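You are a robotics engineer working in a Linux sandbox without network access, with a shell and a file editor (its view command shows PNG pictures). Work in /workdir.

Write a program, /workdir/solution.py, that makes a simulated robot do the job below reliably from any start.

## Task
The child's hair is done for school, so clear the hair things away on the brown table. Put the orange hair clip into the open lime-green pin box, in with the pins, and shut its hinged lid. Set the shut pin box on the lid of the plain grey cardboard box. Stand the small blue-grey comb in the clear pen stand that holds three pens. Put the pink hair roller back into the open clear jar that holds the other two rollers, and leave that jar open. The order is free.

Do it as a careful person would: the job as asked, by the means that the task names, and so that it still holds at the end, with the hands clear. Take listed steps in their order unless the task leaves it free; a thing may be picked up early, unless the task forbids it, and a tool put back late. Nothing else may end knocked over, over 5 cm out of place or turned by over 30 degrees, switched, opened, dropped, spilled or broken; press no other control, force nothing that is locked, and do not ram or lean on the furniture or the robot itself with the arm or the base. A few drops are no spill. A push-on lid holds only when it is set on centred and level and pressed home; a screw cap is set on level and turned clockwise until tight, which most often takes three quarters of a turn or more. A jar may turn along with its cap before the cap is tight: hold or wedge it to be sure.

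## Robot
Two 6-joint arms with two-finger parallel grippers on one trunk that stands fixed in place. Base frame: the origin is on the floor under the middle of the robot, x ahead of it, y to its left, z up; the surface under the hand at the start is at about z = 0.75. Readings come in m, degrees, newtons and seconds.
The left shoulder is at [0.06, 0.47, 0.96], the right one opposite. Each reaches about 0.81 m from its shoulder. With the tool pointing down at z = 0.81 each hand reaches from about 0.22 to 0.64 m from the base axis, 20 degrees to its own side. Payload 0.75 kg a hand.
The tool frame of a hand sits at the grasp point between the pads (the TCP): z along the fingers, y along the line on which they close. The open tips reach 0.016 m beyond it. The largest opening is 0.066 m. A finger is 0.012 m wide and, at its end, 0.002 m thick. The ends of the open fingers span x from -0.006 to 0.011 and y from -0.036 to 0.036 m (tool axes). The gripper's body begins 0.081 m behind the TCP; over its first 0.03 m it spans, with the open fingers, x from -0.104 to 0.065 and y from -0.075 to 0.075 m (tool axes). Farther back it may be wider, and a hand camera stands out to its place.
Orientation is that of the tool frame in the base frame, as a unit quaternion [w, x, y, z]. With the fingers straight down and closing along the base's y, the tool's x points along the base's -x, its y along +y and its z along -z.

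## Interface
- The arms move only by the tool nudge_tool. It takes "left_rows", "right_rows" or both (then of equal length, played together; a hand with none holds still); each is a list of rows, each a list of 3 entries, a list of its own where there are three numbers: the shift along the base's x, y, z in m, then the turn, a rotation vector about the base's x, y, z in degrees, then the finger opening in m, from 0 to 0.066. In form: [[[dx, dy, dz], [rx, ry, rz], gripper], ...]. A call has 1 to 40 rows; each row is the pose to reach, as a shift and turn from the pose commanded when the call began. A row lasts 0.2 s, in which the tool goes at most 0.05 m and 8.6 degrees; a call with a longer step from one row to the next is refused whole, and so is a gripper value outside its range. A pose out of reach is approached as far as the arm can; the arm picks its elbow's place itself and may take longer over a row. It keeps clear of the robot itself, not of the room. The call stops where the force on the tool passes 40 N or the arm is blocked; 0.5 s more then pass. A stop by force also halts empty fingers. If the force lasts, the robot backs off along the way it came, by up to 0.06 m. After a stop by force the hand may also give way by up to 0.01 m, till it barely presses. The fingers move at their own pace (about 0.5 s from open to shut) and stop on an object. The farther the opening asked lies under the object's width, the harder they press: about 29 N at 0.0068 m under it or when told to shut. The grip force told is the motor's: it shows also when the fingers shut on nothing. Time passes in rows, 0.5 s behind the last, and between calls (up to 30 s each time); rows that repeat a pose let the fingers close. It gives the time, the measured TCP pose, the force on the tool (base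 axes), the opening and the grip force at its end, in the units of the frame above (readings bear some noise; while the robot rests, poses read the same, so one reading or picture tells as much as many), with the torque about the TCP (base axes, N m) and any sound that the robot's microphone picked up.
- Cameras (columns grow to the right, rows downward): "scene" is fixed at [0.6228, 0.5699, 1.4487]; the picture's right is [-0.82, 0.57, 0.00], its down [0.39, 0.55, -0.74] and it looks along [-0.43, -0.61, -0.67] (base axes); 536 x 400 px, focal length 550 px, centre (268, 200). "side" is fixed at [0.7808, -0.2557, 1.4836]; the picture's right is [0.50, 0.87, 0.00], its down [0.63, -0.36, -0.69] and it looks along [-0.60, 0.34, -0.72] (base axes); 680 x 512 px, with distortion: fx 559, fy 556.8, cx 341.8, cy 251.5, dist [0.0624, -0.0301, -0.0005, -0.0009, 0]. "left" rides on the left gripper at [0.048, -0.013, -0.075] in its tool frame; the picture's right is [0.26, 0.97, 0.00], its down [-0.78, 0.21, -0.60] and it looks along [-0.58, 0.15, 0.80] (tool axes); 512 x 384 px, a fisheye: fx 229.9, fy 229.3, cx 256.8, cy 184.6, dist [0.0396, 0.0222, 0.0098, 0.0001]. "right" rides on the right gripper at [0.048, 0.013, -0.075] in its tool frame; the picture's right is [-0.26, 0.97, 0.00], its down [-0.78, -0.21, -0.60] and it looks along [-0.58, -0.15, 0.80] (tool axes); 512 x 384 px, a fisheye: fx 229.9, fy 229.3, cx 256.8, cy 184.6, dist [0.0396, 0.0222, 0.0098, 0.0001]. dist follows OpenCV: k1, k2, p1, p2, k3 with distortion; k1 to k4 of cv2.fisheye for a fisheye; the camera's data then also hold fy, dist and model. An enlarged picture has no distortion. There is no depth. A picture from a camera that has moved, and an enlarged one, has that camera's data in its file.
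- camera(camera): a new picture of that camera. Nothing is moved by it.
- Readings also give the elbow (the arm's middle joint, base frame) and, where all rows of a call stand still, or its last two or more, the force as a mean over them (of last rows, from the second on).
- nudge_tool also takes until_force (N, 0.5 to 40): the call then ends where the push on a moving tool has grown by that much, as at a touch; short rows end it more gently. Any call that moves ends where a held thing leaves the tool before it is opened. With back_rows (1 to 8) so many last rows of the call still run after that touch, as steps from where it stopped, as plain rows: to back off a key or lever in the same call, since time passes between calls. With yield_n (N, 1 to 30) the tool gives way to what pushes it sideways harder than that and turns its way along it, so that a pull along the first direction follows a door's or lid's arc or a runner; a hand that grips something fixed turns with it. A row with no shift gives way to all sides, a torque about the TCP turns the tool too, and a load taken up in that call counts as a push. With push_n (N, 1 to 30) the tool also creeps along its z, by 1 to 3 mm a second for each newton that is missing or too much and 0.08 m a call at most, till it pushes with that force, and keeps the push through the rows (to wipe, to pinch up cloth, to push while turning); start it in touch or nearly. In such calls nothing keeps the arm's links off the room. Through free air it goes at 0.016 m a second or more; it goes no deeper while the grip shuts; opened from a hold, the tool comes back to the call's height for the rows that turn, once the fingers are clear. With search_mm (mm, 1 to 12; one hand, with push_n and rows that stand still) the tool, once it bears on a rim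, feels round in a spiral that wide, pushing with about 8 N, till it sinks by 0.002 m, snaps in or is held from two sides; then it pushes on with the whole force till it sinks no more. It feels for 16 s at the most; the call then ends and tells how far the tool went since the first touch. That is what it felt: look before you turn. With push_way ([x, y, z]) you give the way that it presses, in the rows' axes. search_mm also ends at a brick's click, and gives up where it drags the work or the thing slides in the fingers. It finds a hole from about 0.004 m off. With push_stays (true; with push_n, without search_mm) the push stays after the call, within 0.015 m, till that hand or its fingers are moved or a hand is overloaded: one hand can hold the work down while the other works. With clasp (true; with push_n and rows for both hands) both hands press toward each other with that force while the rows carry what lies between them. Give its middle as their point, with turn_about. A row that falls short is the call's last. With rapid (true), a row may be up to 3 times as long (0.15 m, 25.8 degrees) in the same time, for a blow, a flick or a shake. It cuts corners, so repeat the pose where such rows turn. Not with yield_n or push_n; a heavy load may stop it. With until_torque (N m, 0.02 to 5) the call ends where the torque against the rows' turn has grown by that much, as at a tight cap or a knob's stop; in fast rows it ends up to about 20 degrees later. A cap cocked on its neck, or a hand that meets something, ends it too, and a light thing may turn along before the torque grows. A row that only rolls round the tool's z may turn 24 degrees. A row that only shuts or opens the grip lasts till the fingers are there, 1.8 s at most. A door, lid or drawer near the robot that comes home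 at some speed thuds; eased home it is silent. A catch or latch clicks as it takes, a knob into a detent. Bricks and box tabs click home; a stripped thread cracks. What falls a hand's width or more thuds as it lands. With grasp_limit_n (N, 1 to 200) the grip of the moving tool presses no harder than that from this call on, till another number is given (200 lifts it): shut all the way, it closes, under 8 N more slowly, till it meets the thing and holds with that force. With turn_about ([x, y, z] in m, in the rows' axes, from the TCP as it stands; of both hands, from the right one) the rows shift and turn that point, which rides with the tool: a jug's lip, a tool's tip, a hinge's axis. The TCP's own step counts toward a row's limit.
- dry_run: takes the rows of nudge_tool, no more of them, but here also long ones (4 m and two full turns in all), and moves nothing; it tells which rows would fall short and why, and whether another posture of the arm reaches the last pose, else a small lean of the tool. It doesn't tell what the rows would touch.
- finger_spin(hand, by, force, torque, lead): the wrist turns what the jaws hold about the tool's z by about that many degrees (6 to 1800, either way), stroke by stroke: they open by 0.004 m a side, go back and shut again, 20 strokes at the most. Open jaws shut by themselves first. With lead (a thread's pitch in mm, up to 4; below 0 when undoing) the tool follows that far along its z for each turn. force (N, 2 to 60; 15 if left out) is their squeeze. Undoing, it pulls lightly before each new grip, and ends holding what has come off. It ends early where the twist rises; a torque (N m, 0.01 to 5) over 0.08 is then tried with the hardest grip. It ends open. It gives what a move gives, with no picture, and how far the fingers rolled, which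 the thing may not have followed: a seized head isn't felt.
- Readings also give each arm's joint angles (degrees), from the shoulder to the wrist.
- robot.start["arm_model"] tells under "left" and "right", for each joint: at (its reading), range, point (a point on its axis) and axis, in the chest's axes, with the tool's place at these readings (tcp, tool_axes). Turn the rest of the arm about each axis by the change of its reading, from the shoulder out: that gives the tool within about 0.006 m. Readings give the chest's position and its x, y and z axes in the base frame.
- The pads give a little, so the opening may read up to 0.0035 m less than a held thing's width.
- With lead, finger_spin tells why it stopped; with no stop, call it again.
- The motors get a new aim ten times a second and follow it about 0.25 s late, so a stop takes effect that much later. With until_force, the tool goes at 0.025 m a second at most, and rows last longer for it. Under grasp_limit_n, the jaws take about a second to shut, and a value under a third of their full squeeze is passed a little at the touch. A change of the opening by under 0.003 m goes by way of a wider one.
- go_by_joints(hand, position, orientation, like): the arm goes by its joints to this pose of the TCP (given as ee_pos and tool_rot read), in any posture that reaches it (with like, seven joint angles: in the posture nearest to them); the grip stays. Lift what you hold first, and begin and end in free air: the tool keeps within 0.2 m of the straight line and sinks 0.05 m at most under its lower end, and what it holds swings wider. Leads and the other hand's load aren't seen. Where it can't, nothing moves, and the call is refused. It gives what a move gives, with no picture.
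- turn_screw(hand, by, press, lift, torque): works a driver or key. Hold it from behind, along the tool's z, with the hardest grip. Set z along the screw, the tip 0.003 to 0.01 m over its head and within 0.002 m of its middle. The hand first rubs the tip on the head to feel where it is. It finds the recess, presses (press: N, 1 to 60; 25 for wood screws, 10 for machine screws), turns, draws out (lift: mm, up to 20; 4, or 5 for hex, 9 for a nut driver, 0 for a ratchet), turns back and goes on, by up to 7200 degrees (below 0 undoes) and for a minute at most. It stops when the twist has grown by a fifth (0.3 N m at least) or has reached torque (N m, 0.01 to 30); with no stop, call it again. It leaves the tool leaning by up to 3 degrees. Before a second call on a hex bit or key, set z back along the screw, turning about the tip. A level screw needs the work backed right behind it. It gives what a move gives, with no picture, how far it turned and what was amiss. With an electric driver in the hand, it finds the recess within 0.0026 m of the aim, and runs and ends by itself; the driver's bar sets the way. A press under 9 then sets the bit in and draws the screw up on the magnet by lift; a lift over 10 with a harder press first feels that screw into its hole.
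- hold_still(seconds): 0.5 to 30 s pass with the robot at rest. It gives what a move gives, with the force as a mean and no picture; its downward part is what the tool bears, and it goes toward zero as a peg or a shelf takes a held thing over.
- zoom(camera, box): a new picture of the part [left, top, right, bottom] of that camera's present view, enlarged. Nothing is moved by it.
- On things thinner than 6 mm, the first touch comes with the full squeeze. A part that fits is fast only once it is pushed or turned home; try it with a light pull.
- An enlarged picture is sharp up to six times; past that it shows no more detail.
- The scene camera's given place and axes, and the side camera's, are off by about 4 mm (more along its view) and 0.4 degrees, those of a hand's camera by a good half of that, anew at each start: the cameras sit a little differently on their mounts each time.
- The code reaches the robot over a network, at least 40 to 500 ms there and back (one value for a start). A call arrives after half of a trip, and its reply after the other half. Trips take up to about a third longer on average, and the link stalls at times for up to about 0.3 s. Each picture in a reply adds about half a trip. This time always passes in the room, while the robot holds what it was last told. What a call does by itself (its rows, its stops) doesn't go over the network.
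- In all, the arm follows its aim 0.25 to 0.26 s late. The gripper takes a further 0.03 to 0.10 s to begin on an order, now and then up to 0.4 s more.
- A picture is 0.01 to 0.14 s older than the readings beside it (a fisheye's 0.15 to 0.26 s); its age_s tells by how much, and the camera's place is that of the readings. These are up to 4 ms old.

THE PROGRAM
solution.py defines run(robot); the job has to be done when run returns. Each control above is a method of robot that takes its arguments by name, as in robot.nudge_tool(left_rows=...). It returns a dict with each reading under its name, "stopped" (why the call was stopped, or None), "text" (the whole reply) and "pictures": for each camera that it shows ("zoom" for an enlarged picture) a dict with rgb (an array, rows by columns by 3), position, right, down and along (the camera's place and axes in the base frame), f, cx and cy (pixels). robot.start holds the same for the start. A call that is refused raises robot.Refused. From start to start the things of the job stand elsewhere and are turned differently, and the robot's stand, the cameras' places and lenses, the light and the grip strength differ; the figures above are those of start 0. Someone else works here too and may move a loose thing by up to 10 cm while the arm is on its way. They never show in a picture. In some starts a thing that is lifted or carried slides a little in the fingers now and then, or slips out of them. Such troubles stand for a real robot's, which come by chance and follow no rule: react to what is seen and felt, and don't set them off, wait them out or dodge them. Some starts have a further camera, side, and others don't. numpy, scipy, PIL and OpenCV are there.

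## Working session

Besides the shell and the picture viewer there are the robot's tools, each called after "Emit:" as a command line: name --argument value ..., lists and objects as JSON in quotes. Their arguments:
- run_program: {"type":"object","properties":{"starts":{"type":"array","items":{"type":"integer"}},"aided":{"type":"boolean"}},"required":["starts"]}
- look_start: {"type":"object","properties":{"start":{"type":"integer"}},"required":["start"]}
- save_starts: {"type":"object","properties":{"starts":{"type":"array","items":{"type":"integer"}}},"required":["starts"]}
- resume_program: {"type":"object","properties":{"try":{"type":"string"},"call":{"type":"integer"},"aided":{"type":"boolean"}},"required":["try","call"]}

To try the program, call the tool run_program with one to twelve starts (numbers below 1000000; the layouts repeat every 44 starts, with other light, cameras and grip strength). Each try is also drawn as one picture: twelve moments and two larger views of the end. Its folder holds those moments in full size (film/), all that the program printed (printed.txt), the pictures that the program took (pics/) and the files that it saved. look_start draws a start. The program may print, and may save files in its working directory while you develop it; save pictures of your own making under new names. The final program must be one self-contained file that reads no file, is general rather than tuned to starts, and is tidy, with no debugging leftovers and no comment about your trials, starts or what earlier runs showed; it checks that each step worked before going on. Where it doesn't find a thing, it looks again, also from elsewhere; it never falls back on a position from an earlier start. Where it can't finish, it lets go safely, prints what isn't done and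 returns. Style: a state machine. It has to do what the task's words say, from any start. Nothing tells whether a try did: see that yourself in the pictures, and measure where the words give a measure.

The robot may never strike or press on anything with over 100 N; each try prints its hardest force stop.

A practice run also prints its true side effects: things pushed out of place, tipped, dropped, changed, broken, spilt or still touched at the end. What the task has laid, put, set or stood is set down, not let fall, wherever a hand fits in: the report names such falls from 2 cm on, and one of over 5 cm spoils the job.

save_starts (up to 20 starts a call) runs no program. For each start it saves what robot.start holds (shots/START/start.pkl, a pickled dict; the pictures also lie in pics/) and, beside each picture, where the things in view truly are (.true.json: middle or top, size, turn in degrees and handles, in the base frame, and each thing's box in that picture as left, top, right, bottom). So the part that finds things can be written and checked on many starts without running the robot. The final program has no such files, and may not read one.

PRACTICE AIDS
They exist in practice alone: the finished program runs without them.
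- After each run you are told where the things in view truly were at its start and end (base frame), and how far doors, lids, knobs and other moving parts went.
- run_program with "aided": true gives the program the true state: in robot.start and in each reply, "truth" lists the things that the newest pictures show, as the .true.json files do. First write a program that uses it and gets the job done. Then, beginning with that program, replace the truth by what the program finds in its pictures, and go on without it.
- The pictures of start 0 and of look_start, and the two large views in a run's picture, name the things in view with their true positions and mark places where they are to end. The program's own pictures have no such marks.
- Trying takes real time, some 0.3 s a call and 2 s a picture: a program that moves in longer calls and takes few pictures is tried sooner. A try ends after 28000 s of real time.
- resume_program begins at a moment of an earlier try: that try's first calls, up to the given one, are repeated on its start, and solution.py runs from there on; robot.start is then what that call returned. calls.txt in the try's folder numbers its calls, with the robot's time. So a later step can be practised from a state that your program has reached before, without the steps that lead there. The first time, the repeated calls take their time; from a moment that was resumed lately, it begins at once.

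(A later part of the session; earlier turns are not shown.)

```bash
cd /workdir; ls; ls src dev; wc -l src/*; cat src/10_base.py src/20_view.py
```

```text
dev
pics
runs
shots
solution.py
src
start0
v
dev:
__pycache__
a1.py
a2.py
a3.py
build.py
cam.py
core.py
dims.py
dims2.py
ex.py
f1.py
f2.py
k1.py
k2.py
kin.py
lg.py
loc.py
prof.py
rec.py
reloc.py
t1.py
t10.py
t11.py
t12.py
t2.py
t3.py
t4.py
t5.py
t6.py
t7.py
t8.py
t9.py
util.py
x_collect.py
x_servo.py
x_servo2.py

src:
10_base.py
20_view.py
30_arm.py
40_things.py
50_sight.py
60_plan.py
  112 src/10_base.py
  239 src/20_view.py
  240 src/30_arm.py
  130 src/40_things.py
  157 src/50_sight.py
  201 src/60_plan.py
 1079 total
import copy
import itertools
from collections import namedtuple

import cv2
import numpy as np
from scipy.ndimage import gaussian_filter1d, minimum_filter1d
from scipy.spatial import cKDTree
from scipy.spatial.transform import Rotation

TABLE = 0.75
UP = np.array([0.0, 0.0, 1.0])
DOWNWARD = np.diag([-1.0, 1.0, -1.0])
RAD = np.pi / 180


class Trouble(Exception):
    """A step did not work out; the state machine decides what to try next."""


# ---------------------------------------------------------------- geometry

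def turn(axis, angle):
    """Rotation matrices about coordinate axis 0, 1 or 2, for any array of angles."""
    angle = np.asarray(angle, float)
    i, j = (axis + 1) % 3, (axis + 2) % 3
    R = np.zeros(angle.shape + (3, 3))
    R[..., axis, axis] = 1
    R[..., i, i] = R[..., j, j] = np.cos(angle)
    R[..., j, i] = np.sin(angle)
    R[..., i, j] = -R[..., j, i]
    return R


def from_rotvec(v):
    return Rotation.from_rotvec(v).as_matrix()


def to_rotvec(R):
    return Rotation.from_matrix(R).as_rotvec()


def wrap(angle):
    return (angle + np.pi) % (2 * np.pi) - np.pi


def norm(v):
    return np.linalg.norm(v, axis=-1)


def unit(v):
    return v / (norm(v)[..., None] + 1e-12)


def blur(image, sigma):
    return cv2.GaussianBlur(image, (0, 0), sigma)


def grid(*axes):
    """Every combination of the given values, one a row."""
    return np.stack(np.meshgrid(*axes, indexing="ij"), -1).reshape(-1, len(axes)).astype(float)


class Pose:
    """A rigid transform, or an array of them."""

    def __init__(self, p=(0, 0, 0), R=np.eye(3)):
        p, R = np.asarray(p, float), np.asarray(R, float)
        shape = np.broadcast_shapes(p.shape[:-1], R.shape[:-2])
        self.p, self.R = np.broadcast_to(p, shape + (3,)), np.broadcast_to(R, shape + (3, 3))

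    def __matmul__(self, other):
        return Pose(self.p + (self.R @ other.p[..., None])[..., 0], self.R @ other.R)

    def __getitem__(self, index):
        return Pose(self.p[index], self.R[index])

    def __len__(self):
        return len(self.p)

    def inv(self):
        R = self.R.swapaxes(-1, -2)
        return Pose(-(R @ self.p[..., None])[..., 0], R)

    def apply(self, points):
        return points @ self.R.swapaxes(-1, -2) + self.p[..., None, :]

    def shifted(self, by):
        return Pose(self.p + by, self.R)

    def nudged(self, step):
        """Shifted by step[:3] and turned about its own origin by the rotation vector step[3:]."""
        return Pose(self.p + step[..., :3], from_rotvec(step[..., 3:]) @ self.R)

    def step_to(self, other):
        return np.concatenate([other.p - self.p, to_rotvec(other.R @ self.R.swapaxes(-1, -2))], -1)

    @property
    def yaw(self):
        return np.arctan2(self.R[..., 1, 0], self.R[..., 0, 0])


def standing(x, y, yaw=0.0, z=TABLE):
    return Pose(np.stack(np.broadcast_arrays(x, y, z), -1), turn(2, yaw))


def kalman(x, P, H, innovation, noise):
    gain = P @ H.T @ np.linalg.inv(H @ P @ H.T + noise)
    P = P - gain @ H @ P
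    return x + gain @ innovation, (P + P.T) / 2


# ---------------------------------------------------------------- pictures

class View:
    """A picture with its lens and its camera's pose."""

    def __init__(self, picture):
        self.rgb = picture["rgb"]
        u, _, vt = np.linalg.svd(np.array([picture[k] for k in ("right", "down", "along")], float).T)
        self.pose = Pose(picture["position"], u @ vt)
        self.f = np.array([picture["f"], picture.get("fy", picture["f"])], float)
        self.c = np.array([picture["cx"], picture["cy"]], float) - 0.5
        self.lens = picture.get("model")
        self.k = np.array(picture.get("dist", ()), float)
        self.hidden = np.zeros(self.rgb.shape[:2], np.uint8)
        self.wood = None
        self.cues = {}

    def at(self, pose):
        view = copy.copy(self)
        view.pose = pose
        return view

    def pixels(self, X):
        """Pixels of points given in the camera's frame."""
        if self.lens == "fisheye":
            r = np.hypot(X[..., 0], X[..., 1]) + 1e-12
            t = np.minimum(np.arctan2(r, X[..., 2]), 1.6)
            u = X[..., :2] * (t * np.polyval(np.r_[self.k[::-1], 1], t * t) / r)[..., None]
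        else:
            u = X[..., :2] / np.maximum(X[..., 2:], 1e-4)
            if self.lens:
                k1, k2, p1, p2, k3 = self.k
                x, y = np.clip(u[..., 0], -1.2, 1.2), np.clip(u[..., 1], -1.2, 1.2)
                r2 = x * x + y * y
                g = 1 + r2 * (k1 + r2 * (k2 + r2 * k3))
                u = np.stack([x * g + 2 * p1 * x * y + p2 * (r2 + 2 * x * x),
                              y * g + p1 * (r2 + 2 * y * y) + 2 * p2 * x * y], -1)
        return u * self.f + self.c

    def project(self, points):
        return self.pixels((points - self.pose.p) @ self.pose.R)

    def sample(self, image, points):
        """The image's values where a 2-d array of world points is seen, zero outside it."""
        px = np.clip(self.project(points), -1e4, 1e4).astype(np.float32)
        return cv2.remap(image, px[..., 0], px[..., 1], cv2.INTER_LINEAR)

    def hide(self, points):
        """Marks the outline of these points as covered."""
        px = self.project(points[(points - self.pose.p) @ self.pose.R[:, 2] > 0.002])
        if len(px) > 2:
            cv2.fillConvexPoly(self.hidden, cv2.convexHull(np.int32(np.clip(px, -3000, 3000))), 1)

    def find_wood(self):
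        """The table's typical colour in this picture, against which all colours are judged."""
        spots = grid(np.arange(0.25, 0.7, 0.006), np.arange(-0.3, 0.4, 0.006), [TABLE]).reshape(75, -1, 3)
        colours = self.sample(blur(self.rgb, 1) * (1 - self.hidden[..., None]), spots).reshape(-1, 3)
        colours = np.float32(colours[colours.min(1) > 25])
        self.wood = np.float32([125, 97, 82])
        if len(colours) > 50:
            by_redness = colours[np.argsort(colours[:, 0] / colours[:, 1])]
            self.wood = np.median(by_redness[int(0.55 * len(colours)):int(0.85 * len(colours))], 0)

    def relative(self, smooth=0.6):
        """Red, green and blue, each relative to the table's."""
        if self.wood is None:
            self.find_wood()
        return (blur(self.rgb.astype(np.float32), smooth) + 1) / self.wood

    def tones(self, smooth=0.6):
        """Log brightness, red over green and green over blue."""
        L = np.log(self.relative(smooth))
        return L.mean(-1), L[..., 0] - L[..., 1], L[..., 1] - L[..., 2]

    def shown(self):
        return 1 - cv2.dilate(self.hidden, np.ones((3, 3), np.uint8))

    def cue(self, function):
        """A function of the whole picture, worked out once."""
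        if function not in self.cues:
            self.cues[function] = np.float32(function(self))
        return self.cues[function]

    def bare(self):
        """Pixels that look like the bare table."""
        light, rg, gb = self.tones()
        return (light > -0.55) & (light < 0.45) & (rg > -0.16) & (rg < 0.22) & (np.abs(gb) < 0.15) & (self.hidden == 0)


class TableMap:
    """A top view of the table's wood grain; matching a picture to it tells where its camera truly is."""

    ORIGIN = np.array([0.1, -0.55])
    SHAPE = (850, 1200)
    CELL = 0.001

    def __init__(self):
        self.total = np.zeros(self.SHAPE, np.float32)
        self.weight = np.zeros(self.SHAPE, np.float32)
        self.grain = np.zeros(self.SHAPE, np.float32)
        self.top = np.zeros(self.SHAPE, np.uint8)
        self.random = np.random.default_rng(0)

    def _window(self, view):
        height = view.pose.p[2] - TABLE
        middle = view.pose.p[:2] + view.pose.R[:2, 2] * height
        reach = min(0.1 + 1.2 * height, 0.3 + 0.15 * height)
        low, high = (np.clip((middle + s * reach - self.ORIGIN) / self.CELL, lo, np.array(self.SHAPE) - 60 + lo)
                     .astype(int) // 2 * 2 for s, lo in ((-1, 0), (1, 60)))
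        return slice(low[0], high[0]), slice(low[1], high[1])

    @staticmethod
    def _texture(view):
        bare = cv2.erode(view.bare().astype(np.uint8), np.ones((3, 3), np.uint8), borderValue=0)
        grey = np.log(view.rgb.astype(np.float32) @ np.float32([0.4, 0.45, 0.15]) + 5)
        return np.dstack([grey, bare.astype(np.float32)])

    def _flatten(self, view, texture, window):
        """The picture's grain on the map's cells: band-passed, of even contrast, with its weight."""
        xs, ys = (self.ORIGIN[i] + self.CELL * np.arange(window[i].start, window[i].stop) for i in (0, 1))
        points = grid(xs, ys, [TABLE]).reshape(len(xs), len(ys), 3)
        grey, bare = view.sample(texture, points).transpose(2, 0, 1)
        footprint = ((points - view.pose.p) ** 2).sum(-1) / (view.pose.p[2] - TABLE) / view.f[0]
        mask = ((bare > 0.99) & (footprint < 0.004)).astype(np.float32)
        wide = blur(mask, 5)
        grain = blur(grey * mask, 1) / (blur(mask, 1) + 1e-4) - blur(grey * mask, 5) / (wide + 1e-4)
        mask *= wide > 0.5
        contrast = np.sqrt(blur(grain * grain * mask, 7.5) / (blur(mask, 7.5) + 1e-4) + 0.008 ** 2)
        weight = (mask / (1 + (footprint / 0.0018) ** 2)).astype(np.float32)
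        return (np.clip(grain / contrast, -3, 3) * mask).astype(np.float32), weight, points

    def add(self, view):
        grain, weight, points = self._flatten(view, self._texture(view), tuple(slice(0, n) for n in self.SHAPE))
        brown = view.sample(np.float32(view.bare() & (view.tones(1.5)[1] > -0.07)), points) > 0.9
        brown = cv2.morphologyEx(np.uint8(brown & (weight > 0)), cv2.MORPH_OPEN, np.ones((13, 13), np.uint8))
        _, labels, stats, _ = cv2.connectedComponentsWithStats(brown)
        if len(stats) < 2:
            return
        large = np.isin(labels, 1 + np.flatnonzero(stats[1:, 4] > 0.25 * stats[1:, 4].max()))
        top = cv2.fillConvexPoly(np.zeros(self.SHAPE, np.uint8), cv2.convexHull(cv2.findNonZero(np.uint8(large))), 1)
        cv2.fillConvexPoly(self.top, cv2.convexHull(cv2.findNonZero(self.top | top)), 1)
        weight *= cv2.erode(top, np.ones((7, 7), np.uint8))
        self.total += grain * weight
        self.weight += weight
        self.grain = self.total / (self.weight + 0.1)

    def _search(self, view, texture, spread):
        """The likeliest camera pose, from the match scores of many small patches."""
        window = self._window(view)
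        grain, weight, points = (a[::2, ::2] for a in self._flatten(view, texture, window))
        half, far = 10, 28
        padded = np.pad(self.grain[::2, ::2], far + half)
        scores, centres = [], []
        for i in range(half, grain.shape[0] - half, half + 2):
            for j in range(half, grain.shape[1] - half, half + 2):
                patch = np.s_[i - half:i + half + 1, j - half:j + half + 1]
                if (weight[patch] > 0).mean() < 0.5:
                    continue
                a, b, size = window[0].start // 2 + i, window[1].start // 2 + j, 2 * (far + half) + 1
                score = cv2.matchTemplate(padded[a:a + size, b:b + size], grain[patch] * weight[patch], cv2.TM_CCORR)
                score[[0, -1]] = score[:, [0, -1]] = 0
                scores.append(cv2.resize(score, None, fx=2, fy=2, interpolation=cv2.INTER_CUBIC))
                centres.append(points[i, j])
        if len(scores) < 8:
            return view.pose
        scores, centres = np.array(scores), np.float32(centres)
        rays = np.float32(centres - view.pose.p).T

        def rate(steps):
            d = np.float32(from_rotvec(steps[:, 3:])) @ rays
            eye = np.float32(view.pose.p + steps[:, :3])
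            run = (TABLE - eye[:, 2:]) / np.minimum(d[:, 2], -1e-3)
            u, v = (np.clip((eye[:, k:k + 1] + d[:, k] * run - centres[:, k]) / self.CELL + 2 * far + 1,
                            0, 4 * far + 1).astype(np.int32) for k in (0, 1))
            return scores[np.arange(len(scores)), u, v].sum(1)

        tries = 6 if np.trace(spread[3:, 3:]) > (1.5 * RAD) ** 2 else 1
        steps = self.random.multivariate_normal(np.zeros(6), spread, (tries, 5000))
        rating, steps = np.concatenate([rate(s) for s in steps]), steps.reshape(-1, 6)
        height = view.pose.p[2] - TABLE
        for keep, kids, scale in ((50 * tries, 20, 1), (25 * tries, 30, 0.7), (10 * tries, 50, 0.4), (10, 100, 0.2)):
            steps = steps[np.argsort(-rating)[:keep]]
            noise = self.random.normal(size=(keep, kids, 6)) * [0.002, 0.002, 0.003, 0.012, 0.012, 0.012] * scale
            noise[..., :2] += noise[..., [4, 3]] * [0.9 * height, -0.9 * height]
            noise[:, 0] = 0
            steps = steps[:, None] + noise
            rating = rate(steps.reshape(-1, 6)).reshape(keep, kids)
            steps, rating = steps[np.arange(keep), rating.argmax(1)], rating.max(1)
        return view.pose.nudged(steps[rating.argmax()])

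    def _align(self, view, texture):
        """Dense alignment; gives the pose, its covariance and how well the grain agrees."""
        window = self._window(view)
        known, trust = self.grain[window], self.weight[window] / (self.weight[window] + 0.3)
        for _ in range(6):
            grain, weight, points = self._flatten(view, texture, window)
            agree = blur(grain * known, 8) / np.sqrt(blur(grain * grain, 8) * blur(known * known, 8) + 1e-3)
            both = cv2.erode((weight * trust > 0).astype(np.uint8), np.ones((3, 3), np.uint8))
            w = weight * trust * both * np.clip(agree, 0, 1) ** 2
            use = w > 0.01
            use[1::2] = False
            if use.sum() < 1000:
                return view.pose, None, 0.0
            d, w = points[use] - view.pose.p, w[use][:, None]

            def slopes(image):
                gx, gy = (g[use] / self.CELL for g in np.gradient(image))
                g = np.stack([gx, gy, -(gx * d[:, 0] + gy * d[:, 1]) / d[:, 2]], -1)
                return np.hstack([g, np.cross(d, g)])

            A, B = slopes(known), slopes(grain)
            H = (A * w).T @ B
            H = (H + H.T) / 2
            if np.linalg.eigvalsh(H)[0] <= 0:
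                return view.pose, None, 0.0
            step = np.linalg.solve(H, ((A + B) / 2 * w).T @ (grain - known)[use])
            view = view.at(view.pose.nudged(step))
            if norm(step[:3]) < 2e-4 and norm(step[3:]) < 1e-3:
                break
        w = weight * (trust > 0.2)
        match = (grain * known * w).sum() / np.sqrt((grain * grain * w).sum() * (known * known * w).sum() + 1e-9)
        return view.pose, 4 * np.linalg.inv(H), match

    def locate(self, view, spread):
        """The camera's true pose and its covariance, or None where the grain doesn't match."""
        texture = self._texture(view)
        best = (None, None, 0.45)
        for widen in (1.5, 2.5, 4):
            floor = np.diag([0.001 ** 2] * 3 + [(0.3 * RAD) ** 2] * 3)
            found = self._align(view.at(self._search(view, texture, widen * (spread + floor))), texture)
            if found[2] > best[2]:
                best = found
            if best[2] > 0.6:
                break
        self.match = best[2]
        self.found = best[0] is not None and (best[0].p, best[0].R, best[1])
        return None if best[0] is None else best[:2]
```

```bash
cd /workdir; cat src/30_arm.py src/40_things.py
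```

```text
# ---------------------------------------------------------------- arms

# A hand's frame has the tool's axes and its origin midway between the fingertips.
TIPS = Pose([0.003, 0, 0.016])
FULLY_OPEN = 0.066

# A finger by distance from its tip: half its width, and its inner and outer face beyond half the opening.
FINGER = np.array([[0.0, 0.0052, 0.0, 0.0023], [0.01, 0.0083, 0.0007, 0.007], [0.03, 0.0145, 0.002, 0.0165],
                   [0.05, 0.0205, 0.003, 0.025], [0.062, 0.026, 0.003, 0.027], [0.1, 0.026, 0.003, 0.027]])
TIP_OUTLINE = np.array([[0.0109, 0.0166, -0.03], [0.0052, 0.0023, 0], [0.0052, 0, 0], [-0.0045, 0, 0],
                        [-0.0147, 0.0027, -0.03]])


class Arm:
    """One arm: its kinematics, what its joints' friction does, and how far its readings are off."""

    def __init__(self, robot, name):
        self.robot, self.name = robot, name
        model = robot.start["arm_model"][name]
        point = np.array(model["point"])
        self.shoulder = point[1] + robot.start["chest position"]
        upper = point[3] - point[1]
        self.lengths = norm(upper), norm(point[5] - point[3]), norm(np.array(model["tcp"]) - point[5])
        self.crook = np.arctan2(norm(upper[:2]), upper[2]) - model["at"][1] * RAD
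        self.limits = np.array(model["range"])[[0, 1, 3, 4, 5, 6]] * RAD
        self.read(robot.start)
        self.asked = min(self.opening, FULLY_OPEN)
        self.mount = (self.reading @ TIPS).inv() @ View(robot.start["pictures"][name]).pose

        # Friction: a joint's aim leads it the way it last moved, and must cross a dead band to turn it round.
        self.band = np.array([0.14, 1.05, 0.5, 0.15, 0.25, 0.15]) * RAD
        self._assume_rest(np.array([0, 0.6, 0, 0, 0, 0]))

        # Joint offsets (6), the map's frame against the base (6), the camera's mount (6), sag (2).
        self.errors = np.zeros(20)
        self.error_cov = np.diag(np.r_[[3 * RAD] * 6, [0.006] * 3, [0.4 * RAD] * 3,
                                       [0.0025] * 3, [0.25 * RAD] * 3, [1.5 * RAD] * 2] ** 2)
        tcp = self._slopes(lambda e: self.true_pose(self.q, e))[:3] * (np.arange(20) < 6)
        self.errors, self.error_cov = kalman(self.errors, self.error_cov, tcp, np.zeros(3), 0.006 ** 2 * np.eye(3))

    def read(self, reply):
        w, x, y, z = reply[self.name + "_tool_rot"]
        self.reading = Pose(reply[self.name + "_ee_pos"], Rotation.from_quat([x, y, z, w]).as_matrix())
        self.q = self.inverse(self.reading)
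        self.opening = reply[self.name + "_opening"]

    # Kinematics of the TCP, in the robot's own frame.

    def _links(self, q):
        swing = turn(2, q[..., 0])
        upper, fore = swing @ turn(1, q[..., 1] + self.crook), swing @ turn(1, q[..., 1] + q[..., 2])
        return upper, fore, fore @ turn(2, q[..., 3]) @ turn(1, q[..., 4]) @ turn(2, q[..., 5])

    def forward(self, q):
        links = self._links(q)
        return Pose(self.shoulder + sum(n * M[..., 2] for n, M in zip(self.lengths, links)), links[2])

    def skeleton(self, q):
        """Shoulder, elbow, wrist and TCP."""
        steps = [n * M[..., 2] for n, M in zip(self.lengths, self._links(q))]
        return self.shoulder + np.cumsum(np.stack([0 * steps[0]] + steps, -2), -2)

    def inverse(self, pose):
        a, b, c = self.lengths
        wrist = pose.p - c * pose.R[..., 2] - self.shoulder
        bend = np.arccos(np.clip((norm(wrist) ** 2 - a * a - b * b) / (2 * a * b), -1, 1))
        lean = np.arctan2(norm(wrist[..., :2]), wrist[..., 2]) - np.arctan2(b * np.sin(bend), a + b * np.cos(bend))
        swing = np.arctan2(wrist[..., 1], wrist[..., 0])
        W = (turn(2, swing) @ turn(1, lean + bend)).swapaxes(-1, -2) @ pose.R
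        return np.stack([swing, lean - self.crook, bend + self.crook, np.arctan2(W[..., 1, 2], W[..., 0, 2]),
                         np.arccos(np.clip(W[..., 2, 2], -1, 1)), np.arctan2(W[..., 2, 1], -W[..., 2, 0])], -1)

    def slack(self, q):
        """How far the joints are from their limits, a straight elbow and a straight wrist; below 0 is out."""
        low = np.maximum(self.limits[:, 0] + 4 * RAD, np.array([-180, -180, 26, -180, 12, -180]) * RAD)
        high = self.limits[:, 1] - np.array([4, 2.5, 25, 4, 4, 4]) * RAD
        return np.minimum(q - low, high - q).min(-1)

    # The hand's true pose, in the map's frame.

    def _load(self, q):
        """Gravity's pull on each joint, about 1 in a middling posture."""
        upper, fore = np.sin(q[..., 1] + self.crook), np.sin(q[..., 1] + q[..., 2])
        return np.stack(np.broadcast_arrays(0, upper + 0.6 * fore, fore, 0, 0, 0), -1)

    def _offsets(self, q, errors):
        return errors[:6] + (self._load(q) - 1) * np.r_[0, errors[18:], 0, 0, 0]

    @staticmethod
    def _map_frame(errors):
        middle = Pose([0.45, 0, TABLE])
        return middle.nudged(errors[6:12]) @ middle.inv()

    def true_pose(self, q, errors=None):
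        errors = self.errors if errors is None else errors
        return self._map_frame(errors) @ self.forward(q + self._offsets(q, errors)) @ TIPS

    def joints_for(self, pose):
        q = self.inverse(self._map_frame(self.errors).inv() @ pose @ TIPS.inv())
        return q - self._offsets(q, self.errors)

    @property
    def pose(self):
        return self.true_pose(self.q)

    def lens_pose(self, errors=None):
        """The camera's pose in the hand's frame."""
        return self.mount.nudged((self.errors if errors is None else errors)[12:18])

    def _camera(self, errors):
        return self.true_pose(self.q, errors) @ self.lens_pose(errors)

    def _slopes(self, pose_of):
        here = pose_of(self.errors)
        return np.array([here.step_to(pose_of(self.errors + e)) for e in 1e-5 * np.eye(20)]).T / 1e-5

    def hide_in(self, view):
        """Marks what this arm covers in a fixed camera's picture."""
        joints, cube = self.skeleton(self.q), grid(*[[-1, 1]] * 3)
        for a, b in zip(joints[:2], joints[1:]):
            view.hide(np.vstack([a + 0.05 * cube, b + 0.05 * cube]))
        view.hide(self.pose.apply(np.vstack([cube * [0.085, 0.075, 0.05] + [-0.03, 0, -0.15],
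                                             cube * [0.015, 0.045, 0.005], cube * 0.04 + [0, 0, -0.22]])))

    def hide_fingers(self, view):
        """Marks what the fingers and their rail cover in this hand's own picture."""
        own = view.at(self.lens_pose())
        back, half, inner, outer = np.array([np.interp(np.arange(0, 0.1, 0.005), FINGER[:, 0], c) for c in FINGER.T])
        for side in (-1, 1):
            own.hide(np.vstack([np.stack([s * (x + 0.0004), side * (self.opening / 2 + y), 0.0004 - back], -1)
                                for s in (-1, 1) for x, y in ((half, inner), (0.003 + 0.55 * half, outer))]))
        rows, columns = np.indices(view.hidden.shape)
        view.hidden[(rows > 0.8 * len(rows)) | (np.hypot(columns - view.c[0], rows - view.c[1]) > 1.1 * view.f[0])] = 1

    def find_fingertips(self, views):
        """Learns how the camera sits on its mount from the outline of the fully open fingers."""
        red, _, blue = np.mean([v.rgb for v in views], 0, dtype=np.float32).transpose(2, 0, 1)
        backdrop = blur(np.minimum(red + 1.5 * np.abs(red - blue), 190), 0.7)
        own, shift = views[0].at(self.lens_pose()), np.zeros(3)
        for span, count in ((0.007, 19), (0.001, 7), (0.0003, 7)):
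            shifts = shift + grid(*[np.linspace(-span, span, count)] * 3)
            contrast = 0
            for side, (start, points) in itertools.product((1, -1), ((0, 16), (2, 6), (3, 16))):
                ends = (TIP_OUTLINE[start:start + 2] + [0, FULLY_OPEN / 2, 0]) * [1, side, 1]
                px = np.float32(own.project(np.linspace(*ends, points + 2)[1:-1] - shifts[:, None]))
                out = np.float32(side * unit(px[:, -1:] - px[:, :1])[..., ::-1] * [-1, 1])
                outside, inside = (cv2.remap(backdrop, px + s * out, None, cv2.INTER_LINEAR) for s in (1, -1))
                contrast = contrast + (outside - inside).sum(1)
            shift = shifts[contrast.argmax()]
        H = self._slopes(lambda e: self.lens_pose(e).inv())[:3]
        self.errors, self.error_cov = kalman(self.errors, self.error_cov, H, -shift @ own.pose.R,
                                             0.0004 ** 2 * np.eye(3))

    def locate(self, view, table):
        """Finds the true pose of this hand's picture on the map and learns the arm's errors from it."""
        self.reading = view.pose @ (TIPS @ self.mount).inv()
        self.q = self.inverse(self.reading)
        self.hide_fingers(view)
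        H, before = self._slopes(self._camera), self.errors
        found = table.locate(view.at(self._camera(before)), H @ self.error_cov @ H.T)
        if found:
            noise = found[1] + np.diag([0.0002 ** 2] * 3 + [(0.06 * RAD) ** 2] * 3)
            for _ in range(2):
                H = self._slopes(self._camera)
                miss = self._camera(self.errors).step_to(found[0]) + H @ (self.errors - before)
                self.errors, cov = kalman(before, self.error_cov, H, miss, noise)
            self.error_cov = cov
        view.pose = self._camera(self.errors)
        return found is not None

    # Moving.

    def _without_droop(self, q):
        return q - self._load(q) * np.array([0, 1.2, 0.4, 0, 0, 0]) * RAD

    def _assume_rest(self, way):
        self.way, self.lead = way, way * self.band
        self.aim = self.forward(self._without_droop(self.q) + self.lead)

    def _send(self, aims, **options):
        """Plays the joints' aims as rows, in as many calls as that takes; gives why it stopped, if it did."""
        poses = self.forward(np.array(aims))
        index = 0
        while index < len(poses):
            rows, last = [], np.zeros(6)
            while index < len(poses) and len(rows) < 36 and norm(last[3:]) < 110 * RAD:
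                step = self.aim.step_to(poses[index])
                parts = int(max(norm(step[:3] - last[:3]) / 0.048, norm(step[3:] - last[3:]) / (8.2 * RAD))) + 1
                rows += list(np.linspace(last, step, parts + 1)[1:])
                last, index = step, index + 1
            rows = [[r[:3].tolist(), (r[3:] / RAD).tolist(), self.asked] for r in rows]
            reply = self.robot.nudge_tool(**{self.name + "_rows": rows}, **options)
            self.read(reply)
            self.aim = poses[index - 1]
            if reply["stopped"]:
                return reply["stopped"]
        return None

    def follow(self, path, touching=False):
        """Runs through joint positions, with the aims leading by as much as friction holds the joints back."""
        start = self.q
        way, last, aims = self.way, start, []
        for q in path:
            moves = np.abs(q - last) > 0.05 * RAD
            way, last = np.where(moves, np.sign(q - last), way), np.where(moves, q, last)
            aims.append(self._without_droop(q) + self.lead + (way - self.way) * self.band)
        stopped = self._send(aims)
        travel = np.abs(self.q - start)
        self.error_cov[range(6), range(6)] += (0.12 * RAD) ** 2 * np.minimum(travel / (15 * RAD), 3)
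        self.error_cov[range(6, 9), range(6, 9)] += 0.0004 ** 2 * min(travel.max() / (15 * RAD), 3)
        if stopped:
            self._assume_rest(np.zeros(6))
            raise Trouble(f"the {self.name} arm stopped: {stopped}")
        self.way, self.lead = way, aims[-1] - self._without_droop(path[-1] if touching else self.q)

    def line_to(self, goal, speed=0.012):
        """The joint positions along a straight line; speed is in metres a row."""
        step = self.pose.step_to(goal)
        count = int(max(norm(step[:3]) / speed, norm(step[3:]) / (5 * RAD))) + 1
        return self.joints_for(self.pose.nudged(np.linspace(0, 1, count + 1)[1:, None] * step))

    def move(self, goal, speed=0.012, within=None, touching=False):
        """Goes straight to the goal; with within, corrects until it is that near, height counting half."""
        path = self.line_to(goal, speed)
        if self.slack(path).min() < min(-2 * RAD, self.slack(self.q) - RAD):
            raise Trouble(f"the {self.name} arm can't reach along that line")
        self.follow(path, touching)
        for _ in range(4 if within else 0):
            if norm((goal.p - self.pose.p) * [1, 1, 0.5]) < within:
                break
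            self.follow(self.line_to(goal, 0.002))

    def grip(self, opening):
        """Sets the fingers and waits for them; gives the opening that they reach."""
        self.asked = float(np.clip(opening, 0, FULLY_OPEN))
        reply = self.robot.nudge_tool(**{self.name + "_rows": [[[0, 0, 0], [0, 0, 0], self.asked]] * 4})
        self.read(reply)
        return self.opening


# ---------------------------------------------------------------- the things: their shapes and how they look

def outline(length, width, radius, z):
    """A level rounded rectangle, centred, its length along x."""
    angles = (np.arange(4)[:, None] + np.linspace(0, 1, 5)).ravel() * np.pi / 2
    corners = np.repeat([[1, 1], [-1, 1], [-1, -1], [1, -1]], 5, 0) * [length / 2 - radius, width / 2 - radius]
    return np.c_[corners + radius * np.c_[np.cos(angles), np.sin(angles)], np.full(20, z)]


def circle(radius, z):
    return outline(2 * radius, 2 * radius, radius, z)


def prism(length, width, radius, low, high):
    return np.vstack([outline(length, width, radius, z) for z in (low, high)])


def walls(solid, spacing=0.004):
    """Points on a prism's walls, closest together under its top."""
    loops = [np.vstack([loop, loop[:1]]) for loop in np.split(solid, 2)]
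    run = np.r_[0, np.cumsum(norm(np.diff(loops[1], axis=0)) + 1e-9)]
    low, high = (np.stack([np.interp(np.arange(0, run[-1], spacing), run, c) for c in loop.T], -1) for loop in loops)
    shares = np.linspace(0, 1, 2 + int(norm(high[0] - low[0]) / 0.014))[:, None, None] ** 1.3
    return (high + shares * (low - high)).reshape(-1, 3)


def block(solid, spacing=0.004):
    """Points on a prism's walls and top."""
    top = solid[20:]
    inner = [walls(np.tile(top.mean(0) + (top - top.mean(0)) * k, (2, 1)), 2 * spacing) for k in (0.7, 0.35)]
    return np.unique(np.vstack([walls(solid, spacing), *inner]), axis=0)


def greenness(view):
    r, g, b = view.relative().transpose(2, 0, 1)
    return np.clip(np.minimum(g - b, 2.5 * (g - r) + 0.3) - 0.12, 0, None)


def orangeness(view):
    r, g, b = view.relative().transpose(2, 0, 1)
    return 2 * np.clip(np.minimum(r - g, 1.5 * (g - b)) - 0.06, 0, None)


def blueness(view):
    _, rg, gb = view.cue(View.tones)
    return 3 * np.clip(np.minimum(-gb, -1.5 * rg), -0.1, 0.5)


def pinkness(view):
    light, rg, gb = view.cue(View.tones)
    return 0.5 * light + 4 * np.clip(np.minimum(-gb, rg + 0.25), -0.1, 0.25)


def paleness(view):
    light, rg, _ = view.cue(View.tones)
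    return light + 2 * np.clip(-rg, 0, 0.3)


def brightness(view):
    return view.cue(View.tones)[0]


def haze(view):
    light, rg, _ = view.cue(View.tones)
    return light + 8 * np.clip(-rg, -0.1, 0.25)


class Shape:
    """A thing's model, with its origin under its middle.

    The cue is high on the thing and low around it. Solids are convex and known by their silhouettes; rims are
    level loops, with the sign of the cue's step from outside to inside. The body is points on its surface.
    It looks the same after a turn by 1 / turns of a circle; 0 stands for a round thing.
    """

    def __init__(self, cue, solids=(), rims=(), body=None, turns=2, lid=None):
        self.cue, self.solids, self.rims, self.turns, self.lid = cue, list(solids), list(rims), turns, lid
        self.points = walls(solids[0]) if body is None else body

    def _lid(self, angle, points):
        return Pose(HINGE, turn(0, -angle)).apply(points)

    def parts(self, angle):
        return self.solids + ([] if self.lid is None else [self._lid(angle, self.lid)]) + [r for r, _ in self.rims]

    def body(self, angle=0.0):
        return self.points if self.lid is None else np.vstack([self.points, self._lid(angle, LID_BODY)])


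HINGE = np.array([0, 0.030, 0.02])
BOX_HEIGHT, BOX_FLOOR, SHUT_HEIGHT = 0.02, 0.004, 0.0267
BOX = prism(0.0625, 0.0557, 0.0078, 0, BOX_HEIGHT)
LID = prism(0.064, 0.057, 0.0078, 0.001, 0.0067) - [0, 0.0306, 0]
LID_BODY = np.vstack([block(LID), grid(np.linspace(-0.01, 0.01, 6), [-0.061], [-0.006, -0.002, 0.002])])
CLIP_JAW = np.array([[x, side * y, z] for side in (1, -1)
                     for x, y, z in ((-0.0245, 0.0066, 0.012), (0, 0.0066, 0.0075), (0.025, 0.0055, 0.0025))])
COMB_LENGTH, COMB_WIDTH, COMB_THICKNESS = 0.0977, 0.0288, 0.003
GREY_BOX_HEIGHT = 0.063
ROLLER_RADIUS, ROLLER_HEIGHT = 0.011, 0.06
ROLLER = prism(0.022, 0.022, ROLLER_RADIUS, 0, ROLLER_HEIGHT)
RING = [(circle(0.0114, ROLLER_HEIGHT), 1), (circle(0.008, ROLLER_HEIGHT), -1)]
JAR_HEIGHT, JAR_FLOOR = 0.089, 0.004
STAND_SIDE, STAND_HEIGHT, STAND_FLOOR = 0.0687, 0.077, 0.003
DIVIDERS = [prism(0.002, 0.064, 0, STAND_FLOOR, 0.07) + [0.003, 0, 0],
            prism(0.035, 0.002, 0, STAND_FLOOR, 0.07) + [-0.0145, 0.0155, 0]]

# The red, the orange and the lilac pen: how well a colour fits, and from what height up it has that colour.
PEN_LENGTH, PEN_RADIUS = 0.133, 0.0042
PEN_COLOURS = ((lambda rg, gb: 2 * np.minimum(rg - 0.3, 1 - 4 * gb), 0.088),
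               (lambda rg, gb: 5 * np.minimum(rg + 0.05, gb), 0.088),
               (lambda rg, gb: 14 * np.min([-gb - 0.05, rg - gb + 0.04, 0.1 - rg], 0), 0.0))

SHAPES = {
    "pin box": Shape(greenness, [BOX], turns=1, lid=LID,
                     body=np.vstack([walls(BOX), walls(prism(0.0575, 0.051, 0.0055, 0.01, BOX_HEIGHT), 0.003)])),
    "clip": Shape(orangeness, [np.vstack([outline(0.05, 0.0115, 0.0005, 0), CLIP_JAW])], turns=1,
                  body=walls(prism(0.05, 0.012, 0.0005, 0, 0.008), 0.003)),
    "comb": Shape(blueness, [prism(COMB_LENGTH, COMB_WIDTH, 0.001, 0, COMB_THICKNESS)]),
    "grey box": Shape(paleness, rims=[(outline(0.092, 0.072, 0.001, GREY_BOX_HEIGHT), 1)],
                      body=block(prism(0.092, 0.072, 0.001, 0, GREY_BOX_HEIGHT), 0.008)),
    "roller": Shape(pinkness, [ROLLER], turns=0, body=walls(ROLLER, 0.003)),
    "ring": Shape(brightness, rims=RING, turns=0, body=walls(ROLLER, 0.003)),
    "jar": Shape(haze, [np.vstack([circle(0.0335, 0), circle(0.0325, 0.088)])], turns=0,
                 body=np.vstack([walls(prism(0.067, 0.067, 0.0335, 0, JAR_HEIGHT), 0.008),
                                 walls(prism(0.061, 0.061, 0.0305, 0.08, JAR_HEIGHT), 0.003)])),
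    "stand": Shape(haze, [prism(STAND_SIDE, STAND_SIDE, 0.003, 0, STAND_HEIGHT)], turns=4,
                   body=np.vstack([walls(prism(STAND_SIDE, STAND_SIDE, 0.003, 0, STAND_HEIGHT), 0.008),
                                   walls(prism(0.0637, 0.0637, 0.001, 0.075, STAND_HEIGHT), 0.003)])),
    "dividers": Shape(haze, DIVIDERS, turns=1, body=np.vstack([walls(d, 0.003) for d in DIVIDERS])),
}
```

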